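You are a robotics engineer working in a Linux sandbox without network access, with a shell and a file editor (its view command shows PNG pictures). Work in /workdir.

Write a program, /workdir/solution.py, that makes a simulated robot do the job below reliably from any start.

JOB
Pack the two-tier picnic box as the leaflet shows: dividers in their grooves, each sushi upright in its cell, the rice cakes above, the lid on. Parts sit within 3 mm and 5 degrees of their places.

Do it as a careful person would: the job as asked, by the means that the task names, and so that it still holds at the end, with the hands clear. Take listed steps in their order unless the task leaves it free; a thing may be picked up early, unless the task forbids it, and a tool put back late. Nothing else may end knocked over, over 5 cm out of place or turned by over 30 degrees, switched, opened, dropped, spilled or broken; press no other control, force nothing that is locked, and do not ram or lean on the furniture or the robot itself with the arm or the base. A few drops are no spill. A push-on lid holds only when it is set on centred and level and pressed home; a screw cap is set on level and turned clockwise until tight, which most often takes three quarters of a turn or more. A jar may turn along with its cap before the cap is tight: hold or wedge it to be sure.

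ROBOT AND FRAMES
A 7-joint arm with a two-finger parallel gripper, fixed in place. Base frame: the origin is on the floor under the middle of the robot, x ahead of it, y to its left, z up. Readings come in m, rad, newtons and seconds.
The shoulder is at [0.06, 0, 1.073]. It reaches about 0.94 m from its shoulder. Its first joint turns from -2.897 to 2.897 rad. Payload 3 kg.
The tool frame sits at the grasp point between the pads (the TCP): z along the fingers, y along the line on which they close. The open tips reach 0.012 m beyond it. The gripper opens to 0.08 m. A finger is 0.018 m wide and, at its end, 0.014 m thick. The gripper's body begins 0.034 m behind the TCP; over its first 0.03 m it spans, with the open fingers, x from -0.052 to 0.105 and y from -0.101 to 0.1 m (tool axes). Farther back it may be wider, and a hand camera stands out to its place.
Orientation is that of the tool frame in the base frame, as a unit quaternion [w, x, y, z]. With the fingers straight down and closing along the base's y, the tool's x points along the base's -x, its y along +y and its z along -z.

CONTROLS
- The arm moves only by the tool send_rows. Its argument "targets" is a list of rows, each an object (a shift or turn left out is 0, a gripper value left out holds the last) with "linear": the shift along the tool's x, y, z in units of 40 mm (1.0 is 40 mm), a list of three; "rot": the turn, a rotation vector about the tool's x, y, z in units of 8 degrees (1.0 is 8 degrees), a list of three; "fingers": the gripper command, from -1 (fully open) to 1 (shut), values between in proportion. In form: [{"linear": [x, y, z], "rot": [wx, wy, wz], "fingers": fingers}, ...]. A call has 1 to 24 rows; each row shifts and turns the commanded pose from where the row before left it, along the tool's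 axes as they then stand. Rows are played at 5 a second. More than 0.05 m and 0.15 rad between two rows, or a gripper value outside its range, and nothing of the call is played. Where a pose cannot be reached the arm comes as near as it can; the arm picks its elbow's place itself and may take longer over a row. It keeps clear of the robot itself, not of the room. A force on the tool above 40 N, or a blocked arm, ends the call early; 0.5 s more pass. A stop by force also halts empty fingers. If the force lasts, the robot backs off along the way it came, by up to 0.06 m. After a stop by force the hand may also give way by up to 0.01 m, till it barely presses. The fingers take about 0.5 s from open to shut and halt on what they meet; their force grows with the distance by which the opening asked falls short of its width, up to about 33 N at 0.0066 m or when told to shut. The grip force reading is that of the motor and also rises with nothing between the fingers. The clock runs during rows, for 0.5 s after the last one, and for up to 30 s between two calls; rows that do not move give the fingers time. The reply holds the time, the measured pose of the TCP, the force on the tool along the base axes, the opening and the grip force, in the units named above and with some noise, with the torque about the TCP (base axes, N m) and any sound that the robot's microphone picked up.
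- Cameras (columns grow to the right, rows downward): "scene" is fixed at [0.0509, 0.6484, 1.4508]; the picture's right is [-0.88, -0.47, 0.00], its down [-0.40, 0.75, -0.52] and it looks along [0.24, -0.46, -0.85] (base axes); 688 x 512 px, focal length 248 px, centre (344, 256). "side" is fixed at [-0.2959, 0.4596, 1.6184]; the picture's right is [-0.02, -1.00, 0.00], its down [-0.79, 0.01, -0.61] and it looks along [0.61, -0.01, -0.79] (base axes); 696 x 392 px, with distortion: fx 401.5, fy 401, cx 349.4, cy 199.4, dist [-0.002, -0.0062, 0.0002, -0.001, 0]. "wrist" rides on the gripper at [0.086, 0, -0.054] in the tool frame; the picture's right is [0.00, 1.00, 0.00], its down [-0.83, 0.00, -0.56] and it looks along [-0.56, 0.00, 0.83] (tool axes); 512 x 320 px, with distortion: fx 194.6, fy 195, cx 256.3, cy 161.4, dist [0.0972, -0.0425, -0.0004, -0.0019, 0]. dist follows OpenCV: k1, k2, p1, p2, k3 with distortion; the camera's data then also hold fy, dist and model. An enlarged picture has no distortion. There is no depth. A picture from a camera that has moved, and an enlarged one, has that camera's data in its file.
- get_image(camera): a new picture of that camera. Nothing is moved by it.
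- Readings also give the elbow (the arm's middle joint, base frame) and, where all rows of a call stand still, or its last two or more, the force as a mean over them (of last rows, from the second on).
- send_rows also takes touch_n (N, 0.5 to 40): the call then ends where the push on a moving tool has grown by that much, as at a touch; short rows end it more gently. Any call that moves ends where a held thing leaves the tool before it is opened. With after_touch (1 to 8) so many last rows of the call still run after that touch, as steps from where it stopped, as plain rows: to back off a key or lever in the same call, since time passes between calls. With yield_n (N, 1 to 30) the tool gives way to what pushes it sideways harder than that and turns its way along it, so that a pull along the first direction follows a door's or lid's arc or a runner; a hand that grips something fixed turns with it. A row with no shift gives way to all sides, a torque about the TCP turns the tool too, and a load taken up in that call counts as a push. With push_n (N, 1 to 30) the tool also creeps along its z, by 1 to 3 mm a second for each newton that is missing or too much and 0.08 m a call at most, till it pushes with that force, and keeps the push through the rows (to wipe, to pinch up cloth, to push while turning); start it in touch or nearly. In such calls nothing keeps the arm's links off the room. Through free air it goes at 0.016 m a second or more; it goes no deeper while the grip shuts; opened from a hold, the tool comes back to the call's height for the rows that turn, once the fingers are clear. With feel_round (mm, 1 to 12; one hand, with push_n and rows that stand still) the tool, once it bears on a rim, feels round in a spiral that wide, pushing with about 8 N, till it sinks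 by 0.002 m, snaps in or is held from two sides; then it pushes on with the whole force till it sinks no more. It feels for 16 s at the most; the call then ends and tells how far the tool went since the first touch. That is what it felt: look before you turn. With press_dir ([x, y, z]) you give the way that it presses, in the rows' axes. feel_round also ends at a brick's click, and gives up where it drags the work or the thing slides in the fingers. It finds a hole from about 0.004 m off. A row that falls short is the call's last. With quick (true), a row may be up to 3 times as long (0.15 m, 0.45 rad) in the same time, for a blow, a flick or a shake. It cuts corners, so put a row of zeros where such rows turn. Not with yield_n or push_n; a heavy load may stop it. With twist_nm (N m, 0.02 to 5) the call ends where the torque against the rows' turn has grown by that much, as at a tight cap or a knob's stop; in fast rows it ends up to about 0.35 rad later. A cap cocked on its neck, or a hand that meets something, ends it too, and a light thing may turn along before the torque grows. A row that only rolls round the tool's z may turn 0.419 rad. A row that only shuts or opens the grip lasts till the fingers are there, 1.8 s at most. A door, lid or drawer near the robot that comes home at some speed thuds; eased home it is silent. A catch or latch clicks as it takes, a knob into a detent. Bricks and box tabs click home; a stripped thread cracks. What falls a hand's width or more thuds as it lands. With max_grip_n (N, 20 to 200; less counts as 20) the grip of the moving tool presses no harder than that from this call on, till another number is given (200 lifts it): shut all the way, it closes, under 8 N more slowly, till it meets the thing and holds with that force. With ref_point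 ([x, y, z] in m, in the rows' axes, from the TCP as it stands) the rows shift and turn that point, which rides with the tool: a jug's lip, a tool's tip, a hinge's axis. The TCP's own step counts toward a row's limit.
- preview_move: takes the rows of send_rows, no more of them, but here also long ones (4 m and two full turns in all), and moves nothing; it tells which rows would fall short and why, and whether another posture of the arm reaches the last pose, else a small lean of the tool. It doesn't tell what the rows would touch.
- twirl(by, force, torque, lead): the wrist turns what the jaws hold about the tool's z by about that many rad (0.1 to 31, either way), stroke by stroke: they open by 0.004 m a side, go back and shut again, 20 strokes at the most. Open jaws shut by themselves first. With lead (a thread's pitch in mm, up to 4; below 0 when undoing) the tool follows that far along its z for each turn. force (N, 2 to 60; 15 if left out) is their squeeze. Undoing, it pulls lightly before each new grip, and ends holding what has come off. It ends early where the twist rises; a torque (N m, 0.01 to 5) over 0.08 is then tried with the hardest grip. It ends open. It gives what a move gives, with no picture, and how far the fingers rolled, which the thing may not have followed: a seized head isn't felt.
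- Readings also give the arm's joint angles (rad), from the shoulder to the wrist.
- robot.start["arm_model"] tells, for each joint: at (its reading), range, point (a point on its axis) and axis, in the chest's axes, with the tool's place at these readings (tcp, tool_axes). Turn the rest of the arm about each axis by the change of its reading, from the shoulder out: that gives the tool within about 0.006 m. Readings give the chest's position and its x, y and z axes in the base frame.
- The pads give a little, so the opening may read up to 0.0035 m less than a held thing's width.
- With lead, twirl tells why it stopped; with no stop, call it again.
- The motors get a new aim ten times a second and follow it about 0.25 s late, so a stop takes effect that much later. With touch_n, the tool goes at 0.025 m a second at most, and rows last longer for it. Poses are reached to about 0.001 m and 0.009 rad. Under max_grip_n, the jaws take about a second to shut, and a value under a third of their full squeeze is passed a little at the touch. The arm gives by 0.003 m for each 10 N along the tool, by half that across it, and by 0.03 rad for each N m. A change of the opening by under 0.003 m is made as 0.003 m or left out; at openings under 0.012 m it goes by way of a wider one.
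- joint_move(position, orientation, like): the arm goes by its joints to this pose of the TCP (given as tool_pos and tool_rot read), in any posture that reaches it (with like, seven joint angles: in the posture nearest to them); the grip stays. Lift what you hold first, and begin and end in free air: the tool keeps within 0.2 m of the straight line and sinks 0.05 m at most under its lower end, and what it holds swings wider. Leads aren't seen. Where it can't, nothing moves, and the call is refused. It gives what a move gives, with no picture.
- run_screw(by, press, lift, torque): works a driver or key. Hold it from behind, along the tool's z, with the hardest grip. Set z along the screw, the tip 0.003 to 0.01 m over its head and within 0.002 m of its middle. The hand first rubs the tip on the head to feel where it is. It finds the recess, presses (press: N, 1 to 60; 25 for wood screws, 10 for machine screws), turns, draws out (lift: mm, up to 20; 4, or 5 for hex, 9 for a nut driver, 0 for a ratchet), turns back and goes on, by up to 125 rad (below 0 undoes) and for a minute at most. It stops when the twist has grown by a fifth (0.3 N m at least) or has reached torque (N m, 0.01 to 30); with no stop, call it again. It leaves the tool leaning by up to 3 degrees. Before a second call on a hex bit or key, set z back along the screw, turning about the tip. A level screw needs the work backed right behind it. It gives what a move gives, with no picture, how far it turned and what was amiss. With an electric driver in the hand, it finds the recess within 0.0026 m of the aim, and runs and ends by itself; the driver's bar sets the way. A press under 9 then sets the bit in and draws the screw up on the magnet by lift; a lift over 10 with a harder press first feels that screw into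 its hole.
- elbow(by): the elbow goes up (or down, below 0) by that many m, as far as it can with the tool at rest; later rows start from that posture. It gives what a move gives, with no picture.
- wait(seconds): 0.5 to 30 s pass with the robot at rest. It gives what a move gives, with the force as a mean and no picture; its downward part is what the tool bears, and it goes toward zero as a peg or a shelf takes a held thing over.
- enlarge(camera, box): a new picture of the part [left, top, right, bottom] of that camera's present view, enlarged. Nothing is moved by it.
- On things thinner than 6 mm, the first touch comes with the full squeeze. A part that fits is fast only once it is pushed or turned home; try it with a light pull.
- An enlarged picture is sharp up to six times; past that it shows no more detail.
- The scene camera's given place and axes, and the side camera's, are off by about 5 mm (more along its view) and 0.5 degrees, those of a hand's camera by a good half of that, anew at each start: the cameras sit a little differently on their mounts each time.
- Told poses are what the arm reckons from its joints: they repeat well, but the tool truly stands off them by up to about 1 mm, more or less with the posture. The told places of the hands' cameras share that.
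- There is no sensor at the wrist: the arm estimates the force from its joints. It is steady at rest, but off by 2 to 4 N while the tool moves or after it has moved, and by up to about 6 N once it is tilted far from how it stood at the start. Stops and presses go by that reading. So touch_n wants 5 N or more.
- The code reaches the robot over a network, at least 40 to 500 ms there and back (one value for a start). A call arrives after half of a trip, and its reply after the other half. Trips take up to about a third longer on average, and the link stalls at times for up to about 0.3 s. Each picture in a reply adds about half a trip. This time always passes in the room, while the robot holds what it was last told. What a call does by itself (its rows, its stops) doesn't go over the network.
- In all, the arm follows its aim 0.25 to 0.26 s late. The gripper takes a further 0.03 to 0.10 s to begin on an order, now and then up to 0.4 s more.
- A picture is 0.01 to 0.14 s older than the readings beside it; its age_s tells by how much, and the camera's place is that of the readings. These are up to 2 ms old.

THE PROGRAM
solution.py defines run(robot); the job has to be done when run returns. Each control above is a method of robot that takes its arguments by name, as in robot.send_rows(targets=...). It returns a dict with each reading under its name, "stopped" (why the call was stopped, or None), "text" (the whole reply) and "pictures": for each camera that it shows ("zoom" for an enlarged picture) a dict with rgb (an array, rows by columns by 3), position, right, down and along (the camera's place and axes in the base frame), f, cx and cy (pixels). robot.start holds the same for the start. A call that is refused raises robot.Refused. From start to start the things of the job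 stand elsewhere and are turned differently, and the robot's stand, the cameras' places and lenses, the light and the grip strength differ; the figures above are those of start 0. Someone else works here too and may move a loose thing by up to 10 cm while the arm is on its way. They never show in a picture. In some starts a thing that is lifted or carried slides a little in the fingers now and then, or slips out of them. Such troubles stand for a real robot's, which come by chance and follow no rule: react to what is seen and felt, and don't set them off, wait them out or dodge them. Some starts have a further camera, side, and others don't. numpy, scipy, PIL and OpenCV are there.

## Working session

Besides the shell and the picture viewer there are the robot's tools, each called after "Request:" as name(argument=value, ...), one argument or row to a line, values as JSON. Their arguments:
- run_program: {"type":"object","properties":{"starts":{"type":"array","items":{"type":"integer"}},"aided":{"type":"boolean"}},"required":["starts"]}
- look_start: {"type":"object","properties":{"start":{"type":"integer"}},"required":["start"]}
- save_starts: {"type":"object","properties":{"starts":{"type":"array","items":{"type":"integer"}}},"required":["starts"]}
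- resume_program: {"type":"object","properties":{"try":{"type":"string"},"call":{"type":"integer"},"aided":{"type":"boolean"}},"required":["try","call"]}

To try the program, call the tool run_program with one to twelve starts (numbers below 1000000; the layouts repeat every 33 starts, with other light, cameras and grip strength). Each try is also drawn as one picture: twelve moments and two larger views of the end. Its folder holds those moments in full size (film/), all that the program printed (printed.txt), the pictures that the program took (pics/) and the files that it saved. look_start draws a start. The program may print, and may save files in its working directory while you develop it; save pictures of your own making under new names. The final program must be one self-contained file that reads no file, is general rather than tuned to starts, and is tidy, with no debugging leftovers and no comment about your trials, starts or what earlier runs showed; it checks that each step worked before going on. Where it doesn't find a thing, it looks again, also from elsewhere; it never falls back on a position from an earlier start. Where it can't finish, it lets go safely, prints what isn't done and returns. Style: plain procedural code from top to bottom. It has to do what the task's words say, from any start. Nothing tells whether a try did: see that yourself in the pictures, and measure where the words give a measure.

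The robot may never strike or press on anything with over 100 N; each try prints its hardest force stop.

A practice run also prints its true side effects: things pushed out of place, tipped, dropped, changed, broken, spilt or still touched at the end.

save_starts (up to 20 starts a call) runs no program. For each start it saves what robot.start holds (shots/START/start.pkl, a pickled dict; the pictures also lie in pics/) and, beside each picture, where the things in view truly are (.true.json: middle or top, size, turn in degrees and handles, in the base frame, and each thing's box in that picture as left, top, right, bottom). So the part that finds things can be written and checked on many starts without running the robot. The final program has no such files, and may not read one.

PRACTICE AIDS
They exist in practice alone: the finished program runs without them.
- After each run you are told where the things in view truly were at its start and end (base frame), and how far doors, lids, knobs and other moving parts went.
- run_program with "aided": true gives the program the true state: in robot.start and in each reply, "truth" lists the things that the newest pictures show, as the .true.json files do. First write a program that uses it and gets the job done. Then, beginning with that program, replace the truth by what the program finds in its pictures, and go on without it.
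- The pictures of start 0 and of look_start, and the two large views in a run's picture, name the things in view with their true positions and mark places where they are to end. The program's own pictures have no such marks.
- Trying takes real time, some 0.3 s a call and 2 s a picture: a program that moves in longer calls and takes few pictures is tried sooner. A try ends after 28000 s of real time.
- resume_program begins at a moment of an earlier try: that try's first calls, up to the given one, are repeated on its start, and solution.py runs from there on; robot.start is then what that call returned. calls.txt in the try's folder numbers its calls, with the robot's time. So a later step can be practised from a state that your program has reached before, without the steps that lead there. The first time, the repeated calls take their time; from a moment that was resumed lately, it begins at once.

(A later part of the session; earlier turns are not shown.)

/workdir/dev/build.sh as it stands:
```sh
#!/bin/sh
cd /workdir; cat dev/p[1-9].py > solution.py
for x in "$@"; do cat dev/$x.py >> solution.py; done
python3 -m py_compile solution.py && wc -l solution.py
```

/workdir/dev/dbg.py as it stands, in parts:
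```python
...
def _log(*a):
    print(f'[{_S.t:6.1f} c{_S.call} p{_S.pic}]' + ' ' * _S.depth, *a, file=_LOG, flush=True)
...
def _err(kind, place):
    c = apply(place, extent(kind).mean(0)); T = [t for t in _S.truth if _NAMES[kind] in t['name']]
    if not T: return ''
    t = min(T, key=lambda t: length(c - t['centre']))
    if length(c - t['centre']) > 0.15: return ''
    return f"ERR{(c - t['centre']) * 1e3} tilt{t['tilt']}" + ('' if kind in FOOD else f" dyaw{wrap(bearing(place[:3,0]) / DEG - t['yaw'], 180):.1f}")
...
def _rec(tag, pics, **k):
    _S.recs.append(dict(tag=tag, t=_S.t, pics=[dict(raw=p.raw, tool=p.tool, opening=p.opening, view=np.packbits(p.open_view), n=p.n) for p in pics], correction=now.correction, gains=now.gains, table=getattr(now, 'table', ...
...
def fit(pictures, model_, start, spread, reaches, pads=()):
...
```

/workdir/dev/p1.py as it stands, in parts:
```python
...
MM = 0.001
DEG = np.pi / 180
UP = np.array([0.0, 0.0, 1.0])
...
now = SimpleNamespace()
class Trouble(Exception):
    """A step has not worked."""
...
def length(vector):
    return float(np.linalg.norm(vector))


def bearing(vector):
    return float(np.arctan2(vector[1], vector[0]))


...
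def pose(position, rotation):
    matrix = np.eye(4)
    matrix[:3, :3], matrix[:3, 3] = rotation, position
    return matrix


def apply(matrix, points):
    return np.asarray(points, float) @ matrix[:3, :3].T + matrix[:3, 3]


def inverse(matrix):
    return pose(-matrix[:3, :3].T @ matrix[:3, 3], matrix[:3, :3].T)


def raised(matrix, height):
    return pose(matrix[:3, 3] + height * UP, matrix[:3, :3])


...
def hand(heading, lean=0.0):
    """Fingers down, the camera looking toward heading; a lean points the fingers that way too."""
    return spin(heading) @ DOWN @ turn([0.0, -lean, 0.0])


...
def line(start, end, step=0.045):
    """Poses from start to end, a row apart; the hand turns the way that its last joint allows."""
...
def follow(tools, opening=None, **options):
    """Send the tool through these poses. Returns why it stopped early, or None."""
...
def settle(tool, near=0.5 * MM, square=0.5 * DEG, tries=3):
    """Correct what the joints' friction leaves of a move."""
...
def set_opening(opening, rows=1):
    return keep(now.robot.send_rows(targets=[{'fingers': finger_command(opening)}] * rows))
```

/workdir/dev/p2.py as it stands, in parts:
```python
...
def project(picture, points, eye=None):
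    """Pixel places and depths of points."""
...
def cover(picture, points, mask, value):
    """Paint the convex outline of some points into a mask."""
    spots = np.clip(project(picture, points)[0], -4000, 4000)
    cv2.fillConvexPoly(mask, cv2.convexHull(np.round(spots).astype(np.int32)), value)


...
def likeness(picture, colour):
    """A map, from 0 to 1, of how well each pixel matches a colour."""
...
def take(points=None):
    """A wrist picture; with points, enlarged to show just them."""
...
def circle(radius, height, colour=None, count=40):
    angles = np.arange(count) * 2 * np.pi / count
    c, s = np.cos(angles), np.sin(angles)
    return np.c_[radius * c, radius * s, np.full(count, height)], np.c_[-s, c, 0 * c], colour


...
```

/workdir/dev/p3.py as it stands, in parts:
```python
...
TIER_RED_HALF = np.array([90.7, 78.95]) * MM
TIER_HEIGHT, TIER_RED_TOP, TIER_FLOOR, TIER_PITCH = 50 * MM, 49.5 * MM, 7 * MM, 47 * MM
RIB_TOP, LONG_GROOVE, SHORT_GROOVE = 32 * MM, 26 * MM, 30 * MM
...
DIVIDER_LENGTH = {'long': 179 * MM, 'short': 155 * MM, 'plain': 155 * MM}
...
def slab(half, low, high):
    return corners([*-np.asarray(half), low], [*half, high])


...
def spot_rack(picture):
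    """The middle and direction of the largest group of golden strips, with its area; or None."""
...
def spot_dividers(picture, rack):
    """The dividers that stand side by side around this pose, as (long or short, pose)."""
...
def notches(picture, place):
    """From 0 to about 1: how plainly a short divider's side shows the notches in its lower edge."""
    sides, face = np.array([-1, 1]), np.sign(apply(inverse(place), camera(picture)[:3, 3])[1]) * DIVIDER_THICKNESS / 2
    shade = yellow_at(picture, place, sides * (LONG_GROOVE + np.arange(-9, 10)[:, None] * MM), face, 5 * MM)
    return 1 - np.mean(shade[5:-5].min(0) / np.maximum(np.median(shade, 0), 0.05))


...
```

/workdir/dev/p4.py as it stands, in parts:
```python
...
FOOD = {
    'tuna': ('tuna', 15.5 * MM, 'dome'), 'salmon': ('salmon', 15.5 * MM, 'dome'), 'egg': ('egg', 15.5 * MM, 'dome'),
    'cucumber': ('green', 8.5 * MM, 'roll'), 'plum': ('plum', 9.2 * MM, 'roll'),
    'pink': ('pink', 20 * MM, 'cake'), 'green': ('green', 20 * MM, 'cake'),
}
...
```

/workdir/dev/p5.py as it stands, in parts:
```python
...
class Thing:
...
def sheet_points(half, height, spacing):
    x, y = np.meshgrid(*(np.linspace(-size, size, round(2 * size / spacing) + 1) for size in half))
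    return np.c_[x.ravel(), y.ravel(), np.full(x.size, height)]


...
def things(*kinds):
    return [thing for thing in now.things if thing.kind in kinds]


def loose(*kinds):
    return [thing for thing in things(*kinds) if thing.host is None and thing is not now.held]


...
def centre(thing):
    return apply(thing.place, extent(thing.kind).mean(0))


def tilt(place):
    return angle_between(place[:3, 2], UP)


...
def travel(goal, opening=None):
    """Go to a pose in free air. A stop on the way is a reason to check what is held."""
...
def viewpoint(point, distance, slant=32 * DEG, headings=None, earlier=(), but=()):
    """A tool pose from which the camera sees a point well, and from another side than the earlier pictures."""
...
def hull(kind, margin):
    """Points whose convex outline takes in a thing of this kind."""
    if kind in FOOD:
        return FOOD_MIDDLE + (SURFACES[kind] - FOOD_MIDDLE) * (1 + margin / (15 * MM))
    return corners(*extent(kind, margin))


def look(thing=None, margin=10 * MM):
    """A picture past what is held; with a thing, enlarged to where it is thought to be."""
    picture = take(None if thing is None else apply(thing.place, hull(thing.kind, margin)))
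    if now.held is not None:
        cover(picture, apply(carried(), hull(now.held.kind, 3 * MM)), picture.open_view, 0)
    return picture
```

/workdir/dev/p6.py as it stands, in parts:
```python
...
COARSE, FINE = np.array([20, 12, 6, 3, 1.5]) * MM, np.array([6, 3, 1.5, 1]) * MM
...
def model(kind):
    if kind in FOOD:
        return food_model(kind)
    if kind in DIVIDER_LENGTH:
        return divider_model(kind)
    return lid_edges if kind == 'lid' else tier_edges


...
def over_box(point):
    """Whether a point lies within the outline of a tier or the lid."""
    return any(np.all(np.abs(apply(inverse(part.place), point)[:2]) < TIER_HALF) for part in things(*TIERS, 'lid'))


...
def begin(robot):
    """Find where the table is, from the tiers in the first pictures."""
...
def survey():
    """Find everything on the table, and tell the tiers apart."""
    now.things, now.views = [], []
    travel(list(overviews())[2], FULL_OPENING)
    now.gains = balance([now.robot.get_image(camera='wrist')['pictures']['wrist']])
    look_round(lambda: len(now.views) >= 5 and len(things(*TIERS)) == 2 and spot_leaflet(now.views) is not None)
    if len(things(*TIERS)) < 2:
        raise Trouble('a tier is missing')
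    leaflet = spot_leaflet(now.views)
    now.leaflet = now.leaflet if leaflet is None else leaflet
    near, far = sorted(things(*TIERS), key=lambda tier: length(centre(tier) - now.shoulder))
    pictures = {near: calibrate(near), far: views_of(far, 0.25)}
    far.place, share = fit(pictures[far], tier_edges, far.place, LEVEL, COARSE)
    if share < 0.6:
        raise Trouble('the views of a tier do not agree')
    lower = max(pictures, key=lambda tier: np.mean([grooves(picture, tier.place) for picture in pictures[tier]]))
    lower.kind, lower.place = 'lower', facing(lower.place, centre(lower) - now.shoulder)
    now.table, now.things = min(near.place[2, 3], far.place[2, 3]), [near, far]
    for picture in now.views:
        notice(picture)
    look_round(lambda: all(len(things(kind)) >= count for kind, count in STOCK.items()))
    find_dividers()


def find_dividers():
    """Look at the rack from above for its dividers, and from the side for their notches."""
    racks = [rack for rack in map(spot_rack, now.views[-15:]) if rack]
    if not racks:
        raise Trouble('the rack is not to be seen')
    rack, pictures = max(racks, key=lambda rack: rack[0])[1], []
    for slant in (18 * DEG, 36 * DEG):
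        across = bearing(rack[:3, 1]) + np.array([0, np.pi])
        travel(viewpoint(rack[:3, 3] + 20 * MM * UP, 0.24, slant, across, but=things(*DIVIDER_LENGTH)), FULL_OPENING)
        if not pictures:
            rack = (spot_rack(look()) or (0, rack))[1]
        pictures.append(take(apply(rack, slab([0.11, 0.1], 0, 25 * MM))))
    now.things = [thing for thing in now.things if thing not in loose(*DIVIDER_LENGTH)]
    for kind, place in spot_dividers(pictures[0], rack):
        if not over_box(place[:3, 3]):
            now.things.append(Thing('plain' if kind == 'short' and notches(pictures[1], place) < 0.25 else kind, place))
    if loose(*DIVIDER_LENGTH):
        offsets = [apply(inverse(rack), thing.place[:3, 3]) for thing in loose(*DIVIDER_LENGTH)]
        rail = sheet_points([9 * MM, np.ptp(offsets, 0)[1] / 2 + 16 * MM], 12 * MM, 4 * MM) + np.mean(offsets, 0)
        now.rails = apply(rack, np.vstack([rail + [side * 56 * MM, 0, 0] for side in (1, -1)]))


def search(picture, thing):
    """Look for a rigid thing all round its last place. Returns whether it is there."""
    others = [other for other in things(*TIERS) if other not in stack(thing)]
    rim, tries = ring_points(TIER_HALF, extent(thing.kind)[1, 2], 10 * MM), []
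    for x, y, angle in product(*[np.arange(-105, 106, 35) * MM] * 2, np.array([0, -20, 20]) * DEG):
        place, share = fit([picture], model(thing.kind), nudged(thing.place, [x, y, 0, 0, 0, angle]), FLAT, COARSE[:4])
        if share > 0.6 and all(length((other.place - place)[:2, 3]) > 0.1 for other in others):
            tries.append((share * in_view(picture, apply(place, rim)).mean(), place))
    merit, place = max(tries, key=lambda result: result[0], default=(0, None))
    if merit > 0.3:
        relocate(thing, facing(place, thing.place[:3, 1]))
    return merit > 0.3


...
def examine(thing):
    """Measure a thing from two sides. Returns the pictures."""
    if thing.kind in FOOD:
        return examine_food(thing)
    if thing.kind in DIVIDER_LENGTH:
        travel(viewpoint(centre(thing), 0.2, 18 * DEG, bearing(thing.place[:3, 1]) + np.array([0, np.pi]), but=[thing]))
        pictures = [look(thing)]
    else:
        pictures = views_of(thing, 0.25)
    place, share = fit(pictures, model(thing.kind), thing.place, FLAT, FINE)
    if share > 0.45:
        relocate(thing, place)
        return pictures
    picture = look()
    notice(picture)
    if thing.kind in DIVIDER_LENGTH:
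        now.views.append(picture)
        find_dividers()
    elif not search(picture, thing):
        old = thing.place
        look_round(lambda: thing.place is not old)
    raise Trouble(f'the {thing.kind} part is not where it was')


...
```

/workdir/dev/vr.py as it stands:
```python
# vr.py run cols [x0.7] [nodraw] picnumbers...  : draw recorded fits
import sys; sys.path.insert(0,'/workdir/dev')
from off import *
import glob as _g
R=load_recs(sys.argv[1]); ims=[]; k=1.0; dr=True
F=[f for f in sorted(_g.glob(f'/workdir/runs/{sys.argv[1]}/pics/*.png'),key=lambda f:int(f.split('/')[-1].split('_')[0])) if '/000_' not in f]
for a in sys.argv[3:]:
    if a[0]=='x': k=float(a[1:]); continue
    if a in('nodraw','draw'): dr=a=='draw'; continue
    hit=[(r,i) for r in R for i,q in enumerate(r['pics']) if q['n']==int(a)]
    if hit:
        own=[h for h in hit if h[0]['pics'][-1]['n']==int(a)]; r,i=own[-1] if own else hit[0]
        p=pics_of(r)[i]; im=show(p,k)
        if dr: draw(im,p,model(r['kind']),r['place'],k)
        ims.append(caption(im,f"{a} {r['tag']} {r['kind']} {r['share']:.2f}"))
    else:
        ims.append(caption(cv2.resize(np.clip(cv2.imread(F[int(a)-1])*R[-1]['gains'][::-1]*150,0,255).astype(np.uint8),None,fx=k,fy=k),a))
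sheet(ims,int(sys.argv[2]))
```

```bash
cd /workdir && tail -1 runs/010_start1/log.txt; tail -1 runs/010_start4/log.txt; grep -E 'notches|find_div' runs/010_start4/log.txt | head -8 | cut -c1-120; grep -v '^      ' runs/010_start1/log.txt | sed 's/stopped in row/row/; s/: the force on the tool changed.*F/ F/' | cut -c1-150 | sed -n '176,300p' | grep -E 'upper|lid|let_go|STOP' ; sed -n '352,357p;390,395p' runs/010_start1/calls.txt | cut -c1-220; python3 dev/vr.py 010_start1 4 x0.75 47 66 87 93 94 97 98 99 102 103 104 106
```

```text
[1041.8 c713 p170] END real 1330 cpu 63
[ 671.9 c441 p135] END real 878 cpu 54
[  74.2 c44 p22]   notches -> 0.99 (0.0s)
[  74.2 c44 p22]   notches -> 1.02 (0.0s)
[  74.2 c44 p22]  find_dividers -> ['long', 'long', 'short', 'short'] (0.4s)
[ 629.3 c410 p120]  find_dividers -> [] (0.2s)
[ 668.8 c440 p135]   find_dividers TROUBLE the rack is not to be seen
[ 668.8 c440 p135]   find_dividers TROUBLE the rack is not to be seen
[ 668.8 c440 p135]   find_dividers TROUBLE the rack is not to be seen
[ 668.8 c440 p135]   find_dividers TROUBLE the rack is not to be seen
[ 708.0 c484 p125]   let_go egg rel lower [ -0.1 -52.2  22.5] y80.0 t0.2 F[0.3 0.9 1.1] open 29.6 sq 2.7
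[ 712.8 c487 p125] pack ==================== ('upper', 'lower', 0, 0, 47, 0)
[ 724.2 c493 p127]   fit examine upper share 0.74 d[-0.2 -0.3  0. ] r[-0.  -0.  -0.2] ERR[ 0.2 -1.1 -0.8] tilt0 dyaw-0.2
[ 728.7 c496 p128]   fit pick upper share 0.72 d[ 0. -0.  0.] r[0. 0. 0.] ERR[ 0.2 -1.1 -0.8] tilt0 dyaw-0.2
[ 728.7 c496 p128]   fit pick upper share 0.70 d[ 0.2 -0.1  0. ] r[0.  0.  0.1] ERR[ 0.3 -1.2 -0.8] tilt0 dyaw-0.1
[ 734.8 c501 p129]   fit check_grip upper share 0.85 d[-0.3 -1.1  0.5] r[0.5 0.1 0.1] ERR[-0.1 -0.6  0.3] tilt0 dyaw0.0
[ 743.4 c507 p131]   fit check_grip upper share 0.84 d[ 0.3  0.8 -0.1] r[-0.1 -0.1 -0.1] ERR[-0.6 -0.6 -0. ] tilt1 dyaw-0.3
[ 750.5 c512 p131]   STOP send_rows 12 {'touch_n': 10} row 10 F [ 0.2  1.6 -0.6]
[ 750.5 c512 p131]   let_go upper rel lower [-0.2  0.8 47.7] y-0.0 t0.5 F[ 0.2  1.6 -0.6] open 4.8 sq 39.9
[ 755.5 c515 p131] pack ==================== ('plain', 'upper', 0, 0, 7, 90)
[ 780.6 c532 p135]   fit track upper share 0.64 d[1.1 1.4 0. ] r[ 0.   0.  -0.3] ERR[ 0.9 -1.  -1. ] tilt0 dyaw-0.5
[ 790.2 c538 p136]   STOP send_rows 11 {'touch_n': 10} row 8 F [-0.9  2.5  3.2]
[ 790.2 c538 p136]   let_go plain rel upper [-0.6  0.1  8.2] y90.1 t0.1 F[-0.9  2.5  3.2] open 3.1 sq 40.3
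[ 795.2 c541 p136] pack ==================== ('pink', 'upper', -45, 37, 7, 0)
[ 827.1 c563 p142]   fit track upper share 0.86 d[-3.   1.7  0. ] r[-0.  -0.   0.5] ERR[-0.   3.3 -1. ] tilt0 dyaw0.1
[ 836.0 c571 p143]   let_go pink rel upper [-45.3  36.9   7.5] y131.9 t0.1 F[1.  1.1 2.4] open 37.7 sq 2.4
[ 840.8 c574 p143] pack ==================== ('pink', 'upper', -45, -37, 7, 0)
[ 861.5 c590 p147]   STOP send_rows 4 {} row 4: the held thing left the tool; the commanded pose is now the measured one F [ 0.3 -0.3 -0.3]
[ 877.1 c597 p149]   fit track upper share 0.90 d[ 0.9 -3.   0. ] r[-0.   0.  -0.8] ERR[-1.5  0.5 -1. ] tilt0 dyaw-0.7
[ 890.4 c607 p150]   let_go pink rel upper [-45.1 -37.5   7.4] y131.8 t0.2 F[0.7 0.4 1.8] open 36.9 sq 3.8
[ 895.2 c610 p150] pack ==================== ('green', 'upper', 45, 37, 7, 0)
[ 928.7 c632 p156]   fit track upper share 0.91 d[ 1.2 -0.7  0. ] r[0.  0.  0.7] ERR[-0.2 -1.9 -1. ] tilt0 dyaw-0.1
[ 939.5 c642 p157]   let_go green rel upper [45.4 36.8  7.4] y-131.6 t0.4 F[-0.3 -0.8  2.6] open 37.7 sq 2.8
[ 944.7 c645 p157] pack ==================== ('green', 'upper', 45, -37, 7, 0)
[ 967.8 c662 p161]   STOP send_rows 4 {} row 4: the held thing left the tool; the commanded pose is now the measured one F [0.  1.7 1.6]
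[ 979.9 c668 p163]   fit track upper share 0.76 d[-0.5  1.1  0. ] r[0.  0.  0.1] ERR[ 0.2 -0.7 -1. ] tilt0 dyaw0.0
[ 990.0 c678 p164]   let_go green rel upper [ 44.9 -36.3   8.3] y128.4 t0.4 F[0.5 0.3 0.3] open 37.7 sq 3.2
[ 994.8 c681 p164] pack ==================== ('lid', 'upper', 0, 0, 47, 0)
[1004.0 c687 p166]   fit examine lid share 0.77 d[ 1.2 -0.2  0. ] r[-0.  -0.   0.2] ERR[ 0.4  0.  -0.8] tilt0 dyaw-0.2
[1009.7 c690 p167]   fit pick lid share 0.98 d[-0.  0.  0.] r[-0.  0.  0.] ERR[ 0.4  0.  -0.8] tilt0 dyaw-0.2
[1009.7 c690 p167]   fit pick lid share 0.69 d[-0.1  0.1  0. ] r[-0. -0. -0.] ERR[ 0.4 -0.1 -0.8] tilt0 dyaw-0.2
[1018.3 c698 p168]   fit check_grip lid share 0.87 d[0.4 0.2 1. ] r[-0.1  0.3  0. ] ERR[ 0.4 -0.4 -0.1] tilt0 dyaw-0.2
[1024.2 c701 p169]   fit track upper share 0.90 d[ 1.2 -0.7  0. ] r[ 0.  -0.  -0.1] ERR[ 0.5 -2.1 -1. ] tilt0 dyaw-0.1
[1027.8 c704 p170]   fit check_grip lid share 0.81 d[-0.   0.3 -0.1] r[-0.   0.1  0. ] ERR[-0.6 -0.5  0.4] tilt0 dyaw-0.2
[1034.9 c709 p170]   STOP send_rows 12 {'touch_n': 10} row 9 F [-0.1  0.5  0.6]
[1034.9 c709 p170]   let_go lid rel upper [ 0.  -0.4 48. ] y179.8 t0.4 F[-0.1  0.5  0.6] open 13.8 sq 39.8
352 542.2 s send_rows
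353 543.0 s send_rows
354 543.8 s send_rows
355 544.9 s send_rows
356 546.5 s send_rows
357 546.6 s enlarge
390 587.0 s send_rows
391 587.8 s send_rows
392 588.6 s send_rows
393 589.7 s send_rows
394 591.3 s send_rows
395 591.4 s enlarge
```

View /workdir/tmp/m.png

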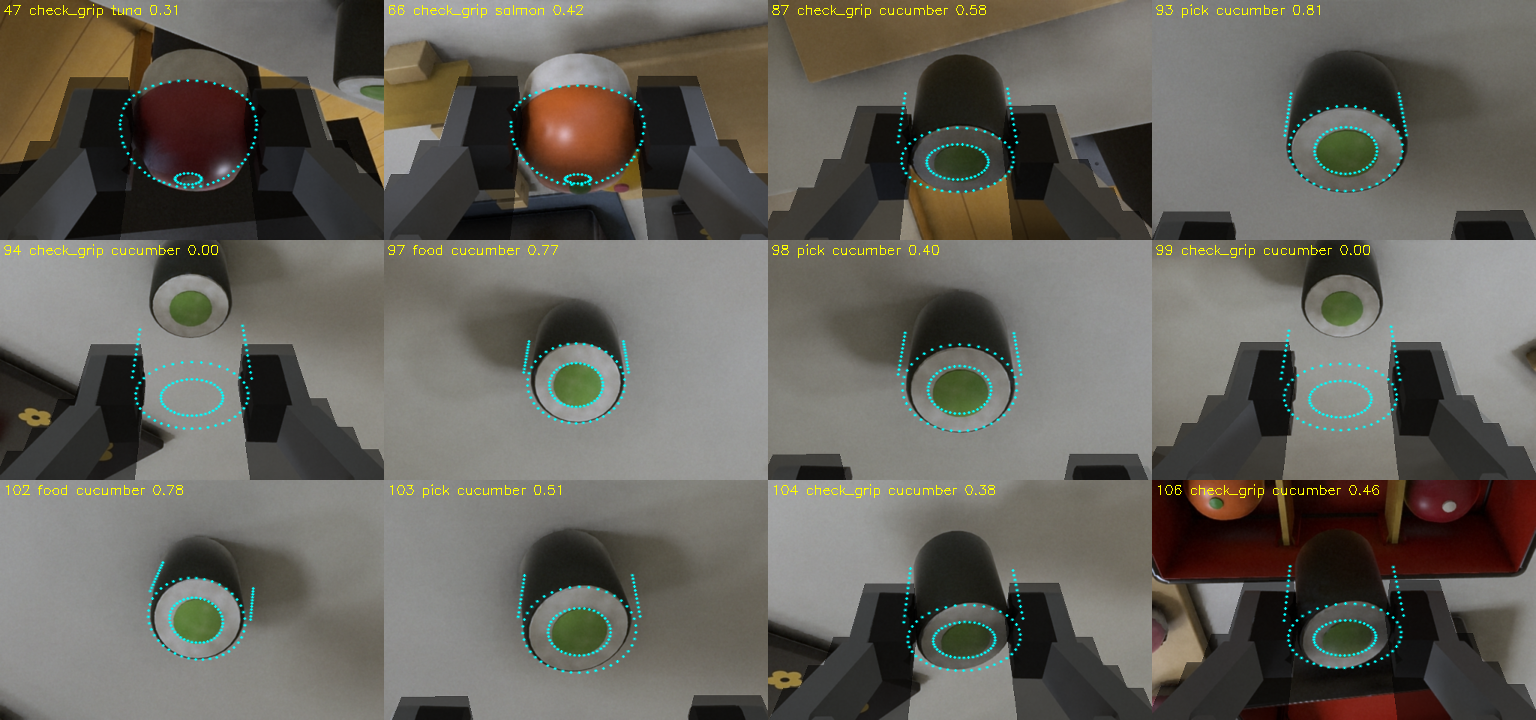

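```bash
cd /workdir && python3 dev/vr.py 010_start1 3 36 67 88 105 142 149 130 169; cp tmp/m.png tmp/m1.png; python3 dev/vr.py 010_start4 3 20 21 22 118 119 120 x0.7
```

```text
(no output)
```

View /workdir/tmp/m1.png

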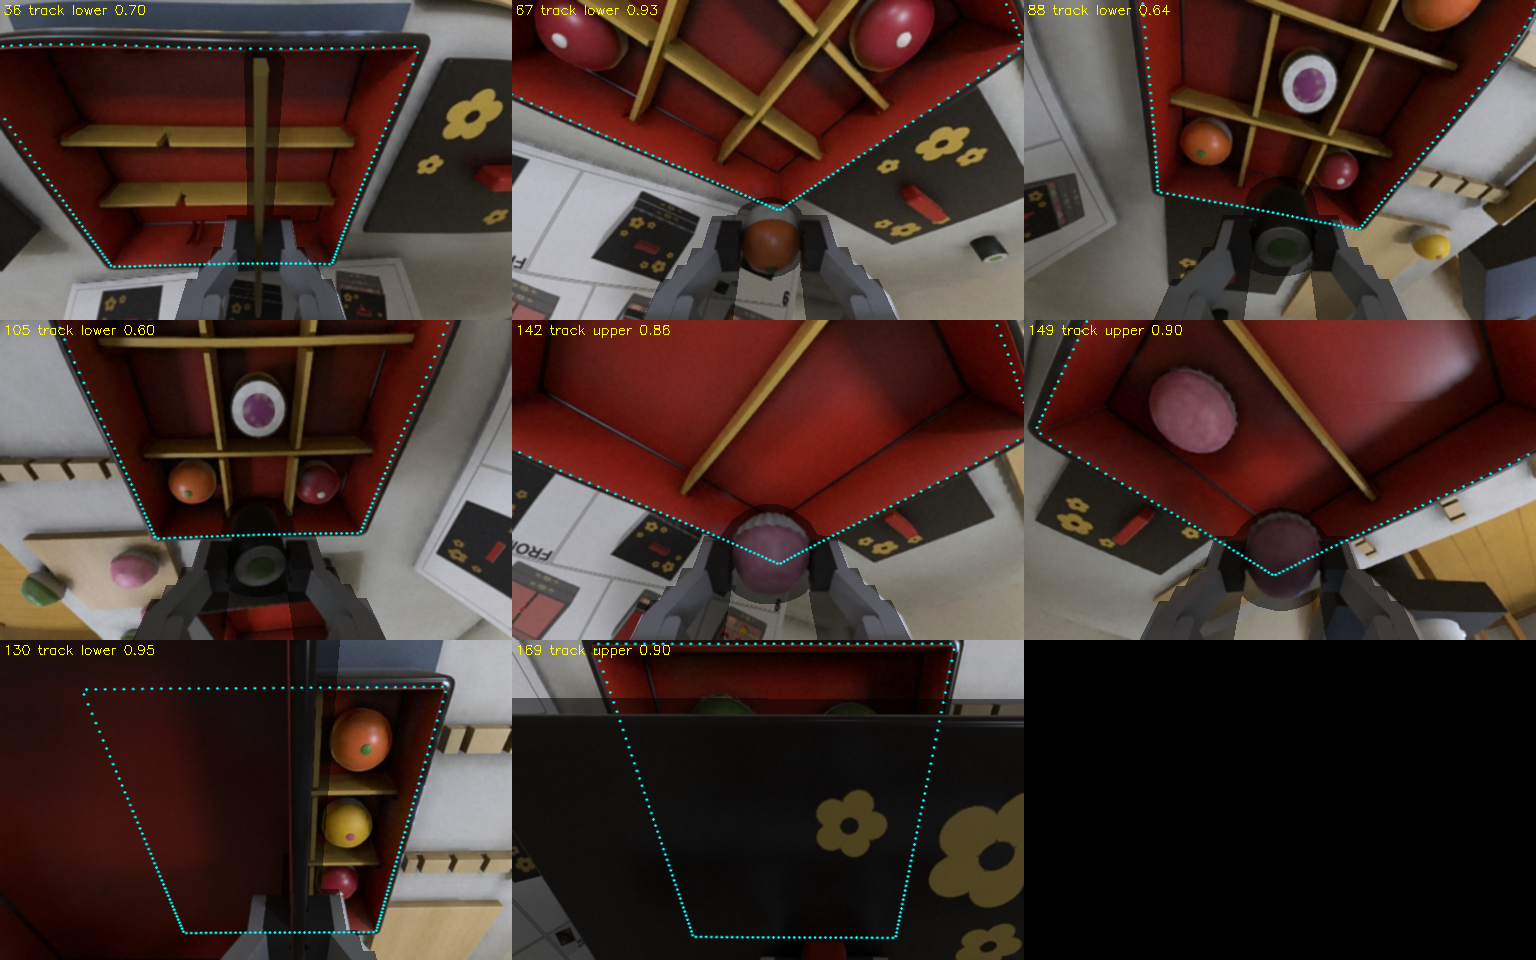

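View /workdir/tmp/m.png

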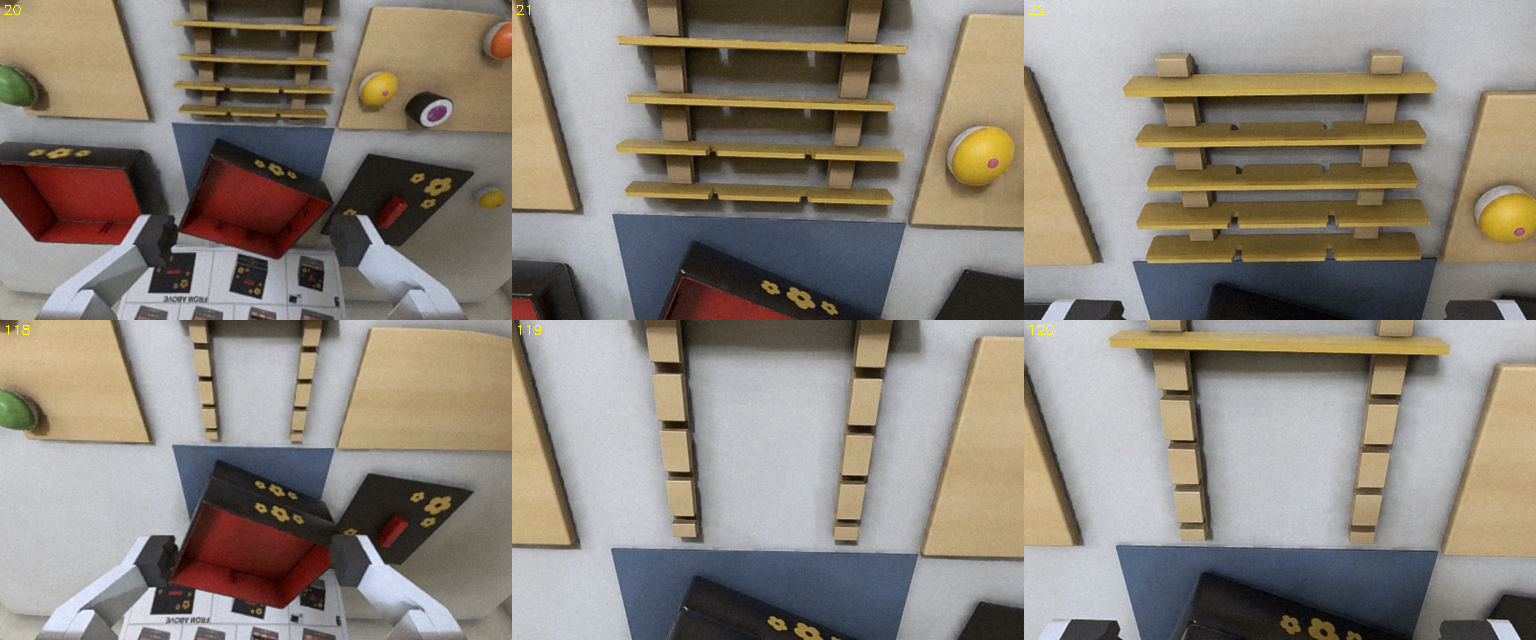

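```bash
cd /workdir
python3 - <<'E'
s=open('dev/p3.py').read()
s=s.replace("49.5 * MM, 7 * MM, 47 * MM","49.5 * MM, 8 * MM, 47 * MM")
open('dev/p3.py','w').write(s)
s=open('dev/p6.py').read()
a=s.index('def find_dividers'); b=s.index('def search')
s=s[:a]+'''def find_dividers():
    """Look at the rack for its dividers."""
    if now.rack is None:
        racks = [rack for rack in map(spot_rack, now.views) if rack]
        if not racks:
            raise Trouble('the rack is not to be seen')
        now.rack = max(racks, key=lambda rack: rack[0])[1]
    for _ in range(3):
        before, across = now.rack, bearing(now.rack[:3, 1]) + np.array([0, np.pi])
        travel(viewpoint(before[:3, 3] + 20 * MM * UP, 0.26, 28 * DEG, across, but=things(*DIVIDER_LENGTH)))
        now.rack = (spot_rack(look()) or (0, before))[1]
        if length((now.rack - before)[:3, 3]) < 20 * MM:
            break
    picture = take(apply(now.rack, slab([0.11, 0.1], 0, 25 * MM)))
    now.things = [thing for thing in now.things if thing not in loose(*DIVIDER_LENGTH)]
    for kind, place in spot_dividers(picture, now.rack):
        if not over_box(place[:3, 3]):
            now.things.append(Thing('plain' if kind == 'short' and notches(picture, place) < 0.4 else kind, place))
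    offsets = [apply(inverse(now.rack), thing.place[:3, 3]) for thing in loose(*DIVIDER_LENGTH)]
    if len(offsets) > 2:
        rail = sheet_points([9 * MM, np.ptp(offsets, 0)[1] / 2 + 16 * MM], 12 * MM, 4 * MM) + np.mean(offsets, 0)
        now.rails = apply(now.rack, np.vstack([rail + [side * 56 * MM, 0, 0] for side in (1, -1)]))


'''+s[b:]
s=s.replace("    now.things, now.views = [], []\n    travel","    now.things, now.views, now.rack = [], [], None\n    travel")
s=s.replace("        now.views.append(picture)\n        find_dividers()","        find_dividers()")
open('dev/p6.py','w').write(s)
E
cat > dev/x1.py <<'E'

def _width(p, th):
    col = FOOD[th.kind][0] if FOOD[th.kind][2] != 'roll' else 'white'
    m = np.zeros_like(p.open_view); cover(p, apply(th.place, hull(th.kind, 3 * MM)), m, 1)
    if col == 'white':
        m = np.zeros_like(p.open_view); cover(p, apply(th.place, circle(14 * MM, 27.6 * MM)[0]), m, 1); col = FOOD[th.kind][0]
    k = (likeness(p, col) > .5) & (m > 0); ys, xs = np.nonzero(k)
    if len(xs) < 20: return 0, 0
    d = project(p, centre(th))[1] / p.focal[0] * 1e3
    return 4 * xs.std() * d, 4 * ys.std() * d
def _trial(th, seq, tip, drop, rel, lean=0):
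    R = hand(bearing(centre(th) - now.shoulder), lean * DEG); wide = 0.058 if th.kind in ('pink', 'green') else 0.048
    def tool(): return pose(th.place[:3, 3] + (tip + 4) * MM * UP - R @ [0, 0, 0.008], R)
    H = raised(tool(), 0.045); travel(H, wide); settle(H); p = look(th); S = [20 * MM, 20 * MM, 0, 0, 0, 0]
    th.place = fit([p], model(th.kind), th.place, S, FINE)[0]; w0 = _width(p, th); P0 = th.place.copy(); T = tool()
    follow(line(now.tool, T, 0.012)); settle(T); o = []
    for q in seq:
        s = set_opening(q * MM, 3); o.append(f"{q}:{now.opening*1e3:.1f}/{now.squeeze:.1f}" + ('!' if s else ''))
    T = now.tool.copy(); s = follow(line(now.tool, raised(T, 0.03), 0.015) + line(raised(T, 0.03), raised(T, drop * MM), 0.008)); settle(raised(T, drop * MM))
    o.append(f"up {now.opening*1e3:.1f}/{now.squeeze:.1f}" + ('!' if s else ''))
    p = look(th); _rec('inhand', [p], kind=th.kind, start=raised(P0, drop * MM), place=raised(P0, drop * MM), share=0); e = _err(th.kind, raised(P0, drop * MM)); dT = (now.tool - T)[:3, 3]
    set_opening(rel * MM, 4); follow(line(now.tool, H, 0.015), wide); settle(H); p = look(th)
    th.place, sh = fit([p], model(th.kind), th.place, S, np.r_[10 * MM, FINE]); w1 = _width(p, th); _rec('after', [p], kind=th.kind, start=P0, place=th.place, share=sh)
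    d = R.T @ ((th.place - P0)[:3, 3] - dT * [1, 1, 0]) * 1e3
    _log('TRIAL', th.kind, f'tip{tip} drop{drop} rel{rel} lean{lean}', *o, e, f'w {w0[0]:.1f}x{w0[1]:.1f}>{w1[0]:.1f}x{w1[1]:.1f} moved {d[:2]} sh{sh:.2f}')
def _exp(robot):
    import os
    v = int(os.getcwd().split('start')[-1].split('/')[0]) // 33 % 4 if 'start' in os.getcwd() else 0
    _log('cwd', os.getcwd())
    begin(robot); survey(); v = int(abs(now.correction[0, 3]) * 1e7) % 2
    R = [[31.5], [35, 32], [33.5, 30.5], [36, 33, 30]]; D = [[29], [31], [34, 31], [35, 32, 29], [33, 30]]; C = [[40.5], [43, 40], [44.5, 41.5, 38.5], [37.3]]
    n = dict(roll=v, dome=v * 3, cake=0)
    for th in sorted(loose(*FOOD), key=lambda t: bearing(centre(t) - now.shoulder)):
        if length((centre(th) - now.shoulder)[:2]) > 0.75: continue
        try: examine(th)
        except Trouble: continue
        if tilt(th.place) > 6 * DEG: continue
        th.place[:3, :3] = np.eye(3); sh = FOOD[th.kind][2]; i = n[sh]; n[sh] += 1
        if sh == 'roll':
            for tip in (16, 16, 19): _trial(th, R[i % 4], tip, 25.5 - tip, 38)
        if sh == 'dome':
            for tip, rel in ((10.5, 37), (10.5, 44), (13, 37), (15.5, 37)): _trial(th, D[i % 5], tip, 25.5 - tip, rel)
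        if sh == 'cake':
            for _ in range(2): _trial(th, C[i % 4], 9, 1, 47)
_run = _exp
E
dev/build.sh dbg x1
```

```text
1716 solution.py
```

Request:
run_program(
  starts=[1,4,9,10],
  aided=true,
)

```text
start 1: the program ran to its end; ended at 756 s after 649 calls; force stops 0; side effects: pb egg1 broken; picture: runs/011_start1/film.png
truly, at the start (base frame, m): lower tier middle [0.548, 0.336, 0.767], turned -45.0 degrees; upper tier middle [0.775, 0.144, 0.765], turned -36.0 degrees; picnic box lid middle [0.39, 0.513, 0.754], turned -45.0 degrees; long notched divider middle [0.463, 0.25, 0.756], turned -45.0 degrees; long notched divider middle [0.443, 0.23, 0.756], turned -45.0 degrees; short notched divider middle [0.423, 0.211, 0.756], turned -45.0 degrees; short notched divider middle [0.403, 0.191, 0.756], turned -45.0 degrees; plain divider middle [0.383, 0.171, 0.756], turned -45.0 degrees; salmon sushi middle [0.279, 0.244, 0.754], turned -139.0 degrees; salmon sushi middle [0.134, 0.621, 0.754], turned -92.0 degrees; tuna sushi middle [0.083, 0.433, 0.754], turned 29.0 degrees; tuna sushi middle [0.236, 0.482, 0.764], turned 151.0 degrees; egg sushi middle [0.06, 0.545, 0.754], turned -128.0 degrees; egg sushi middle [0.325, 0.29, 0.764], turned 148.0 degrees; cucumber roll middle [0.243, 0.655, 0.753], turned 113.0 degrees; cucumber roll middle [0.145, 0.407, 0.759], turned -17.0 degrees
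truly, at the end (base frame, m): lower tier middle [0.548, 0.336, 0.767], turned -45.0 degrees; upper tier middle [0.775, 0.144, 0.765], turned -36.0 degrees; picnic box lid middle [0.39, 0.513, 0.754], turned -45.0 degrees; long notched divider middle [0.463, 0.25, 0.756], turned -45.0 degrees; long notched divider middle [0.443, 0.23, 0.756], turned -45.0 degrees; short notched divider middle [0.423, 0.211, 0.756], turned -45.0 degrees; short notched divider middle [0.403, 0.191, 0.756], turned -45.0 degrees; plain divider middle [0.383, 0.171, 0.756], turned -45.0 degrees; salmon sushi middle [0.281, 0.242, 0.754], turned -141.0 degrees; salmon sushi middle [0.136, 0.622, 0.754], turned -93.0 degrees; tuna sushi middle [0.083, 0.433, 0.754], turned 29.0 degrees; tuna sushi middle [0.238, 0.481, 0.764], turned 151.0 degrees; egg sushi middle [0.061, 0.544, 0.754], turned -128.0 degrees; egg sushi middle [0.328, 0.287, 0.764], turned 147.0 degrees; cucumber roll middle [0.245, 0.654, 0.753], turned 118.0 degrees; cucumber roll middle [0.145, 0.407, 0.759], turned -17.0 degrees

start 4: the program ran to its end; ended at 783 s after 667 calls; force stops 0; side effects: pb salmon1 broken; picture: runs/011_start4/film.png
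truly, at the start (base frame, m): lower tier middle [0.537, 0.396, 0.767], turned 111.0 degrees; upper tier middle [0.712, 0.209, 0.765], turned 133.0 degrees; picnic box lid middle [0.381, 0.572, 0.754], turned -144.0 degrees; long notched divider middle [0.427, 0.286, 0.756], turned -45.0 degrees; long notched divider middle [0.407, 0.266, 0.756], turned -45.0 degrees; short notched divider middle [0.387, 0.246, 0.756], turned -45.0 degrees; short notched divider middle [0.368, 0.226, 0.756], turned -45.0 degrees; plain divider middle [0.348, 0.206, 0.756], turned -45.0 degrees; salmon sushi middle [0.038, 0.601, 0.754], turned -16.0 degrees; salmon sushi middle [0.195, 0.403, 0.764], turned -112.0 degrees; tuna sushi middle [0.151, 0.37, 0.754], turned 127.0 degrees; tuna sushi middle [0.114, 0.677, 0.754], turned -51.0 degrees; egg sushi middle [0.309, 0.361, 0.764], turned 26.0 degrees; egg sushi middle [0.254, 0.649, 0.754], turned 83.0 degrees; cucumber roll middle [0.206, 0.304, 0.753], turned 156.0 degrees; cucumber roll middle [0.137, 0.445, 0.763], turned 63.0 degrees
truly, at the end (base frame, m): lower tier middle [0.537, 0.396, 0.767], turned 111.0 degrees; upper tier middle [0.712, 0.209, 0.765], turned 133.0 degrees; picnic box lid middle [0.381, 0.572, 0.754], turned -144.0 degrees; long notched divider middle [0.427, 0.286, 0.756], turned -45.0 degrees; long notched divider middle [0.407, 0.266, 0.756], turned -45.0 degrees; short notched divider middle [0.387, 0.246, 0.756], turned -45.0 degrees; short notched divider middle [0.368, 0.226, 0.756], turned -45.0 degrees; plain divider middle [0.348, 0.206, 0.756], turned -45.0 degrees; salmon sushi middle [0.037, 0.603, 0.754], turned -16.0 degrees; salmon sushi middle [0.193, 0.405, 0.764], turned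 -114.0 degrees; tuna sushi middle [0.152, 0.367, 0.754], turned 127.0 degrees; tuna sushi middle [0.114, 0.677, 0.754], turned -51.0 degrees; egg sushi middle [0.305, 0.364, 0.764], turned 26.0 degrees; egg sushi middle [0.252, 0.65, 0.754], turned 82.0 degrees; cucumber roll middle [0.204, 0.305, 0.753], turned 157.0 degrees; cucumber roll middle [0.135, 0.446, 0.763], turned 63.0 degrees

start 9: the program ran to its end; ended at 828 s after 686 calls; force stops 0; side effects: none; picture: runs/011_start9/film.png
truly, at the start (base frame, m): lower tier middle [0.583, 0.3, 0.767], turned -45.0 degrees; upper tier middle [0.793, 0.154, 0.765], turned -44.0 degrees; picnic box lid middle [0.417, 0.488, 0.754], turned -47.0 degrees; long notched divider middle [0.498, 0.215, 0.756], turned -45.0 degrees; long notched divider middle [0.478, 0.195, 0.756], turned -45.0 degrees; short notched divider middle [0.458, 0.175, 0.756], turned -45.0 degrees; short notched divider middle [0.438, 0.155, 0.756], turned -45.0 degrees; plain divider middle [0.419, 0.136, 0.756], turned -45.0 degrees; salmon sushi middle [0.307, 0.598, 0.754], turned 50.0 degrees; salmon sushi middle [0.144, 0.537, 0.754], turned -29.0 degrees; tuna sushi middle [0.388, 0.33, 0.764], turned -78.0 degrees; tuna sushi middle [0.204, 0.318, 0.754], turned 44.0 degrees; egg sushi middle [0.248, 0.481, 0.764], turned -165.0 degrees; egg sushi middle [0.286, 0.229, 0.754], turned -164.0 degrees; cucumber roll middle [0.3, 0.416, 0.763], turned 30.0 degrees; cucumber roll middle [0.134, 0.38, 0.753], turned 104.0 degrees
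truly, at the end (base frame, m): lower tier middle [0.583, 0.3, 0.767], turned -45.0 degrees; upper tier middle [0.793, 0.154, 0.765], turned -44.0 degrees; picnic box lid middle [0.417, 0.488, 0.754], turned -47.0 degrees; long notched divider middle [0.498, 0.215, 0.756], turned -45.0 degrees; long notched divider middle [0.478, 0.195, 0.756], turned -45.0 degrees; short notched divider middle [0.458, 0.175, 0.756], turned -45.0 degrees; short notched divider middle [0.438, 0.155, 0.756], turned -45.0 degrees; plain divider middle [0.419, 0.136, 0.756], turned -45.0 degrees; salmon sushi middle [0.304, 0.597, 0.754], turned 49.0 degrees; salmon sushi middle [0.14, 0.538, 0.754], turned -29.0 degrees; tuna sushi middle [0.387, 0.33, 0.764], turned -78.0 degrees; tuna sushi middle [0.204, 0.32, 0.754], turned 37.0 degrees; egg sushi middle [0.248, 0.481, 0.764], turned -165.0 degrees; egg sushi middle [0.285, 0.23, 0.754], turned -165.0 degrees; cucumber roll middle [0.299, 0.415, 0.763], turned 33.0 degrees; cucumber roll middle [0.133, 0.381, 0.753], turned 106.0 degrees

start 10: the program ran to its end; ended at 655 s after 586 calls; force stops 1, the hardest at 40 N; side effects: pb salmon1 broken; picture: runs/011_start10/film.png
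truly, at the start (base frame, m): lower tier middle [0.587, 0.386, 0.767], turned 134.0 degrees; upper tier middle [0.805, 0.201, 0.765], turned -53.0 degrees; picnic box lid middle [0.417, 0.559, 0.754], turned -47.0 degrees; long notched divider middle [0.498, 0.286, 0.756], turned -45.0 degrees; long notched divider middle [0.478, 0.266, 0.756], turned -45.0 degrees; short notched divider middle [0.458, 0.246, 0.756], turned -45.0 degrees; short notched divider middle [0.438, 0.226, 0.756], turned -45.0 degrees; plain divider middle [0.419, 0.206, 0.756], turned -45.0 degrees; salmon sushi middle [0.385, 0.344, 0.764], turned 50.0 degrees; salmon sushi middle [0.318, 0.686, 0.754], turned 109.0 degrees; tuna sushi middle [0.327, 0.281, 0.754], turned 166.0 degrees; tuna sushi middle [0.072, 0.541, 0.754], turned 116.0 degrees; egg sushi middle [0.379, 0.421, 0.764], turned -59.0 degrees; egg sushi middle [0.161, 0.42, 0.754], turned -110.0 degrees; cucumber roll middle [0.153, 0.571, 0.753], turned 2.0 degrees; cucumber roll middle [0.254, 0.433, 0.763], turned -44.0 degrees
truly, at the end (base frame, m): lower tier middle [0.587, 0.386, 0.767], turned 134.0 degrees; upper tier middle [0.805, 0.201, 0.765], turned -53.0 degrees; picnic box lid middle [0.417, 0.559, 0.754], turned -47.0 degrees; long notched divider middle [0.498, 0.286, 0.756], turned -45.0 degrees; long notched divider middle [0.482, 0.262, 0.756], turned -45.0 degrees; short notched divider middle [0.458, 0.246, 0.756], turned -45.0 degrees; short notched divider middle [0.438, 0.226, 0.756], turned -45.0 degrees; plain divider middle [0.419, 0.206, 0.756], turned -45.0 degrees; salmon sushi middle [0.383, 0.347, 0.764], turned 47.0 degrees; salmon sushi middle [0.314, 0.687, 0.754], turned 109.0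 degrees; tuna sushi middle [0.327, 0.281, 0.754], turned 166.0 degrees; tuna sushi middle [0.07, 0.54, 0.754], turned 115.0 degrees; egg sushi middle [0.375, 0.426, 0.764], turned -59.0 degrees; egg sushi middle [0.156, 0.421, 0.754], turned -110.0 degrees; cucumber roll middle [0.153, 0.571, 0.753], turned 1.0 degrees; cucumber roll middle [0.254, 0.433, 0.763], turned -44.0 degrees
```

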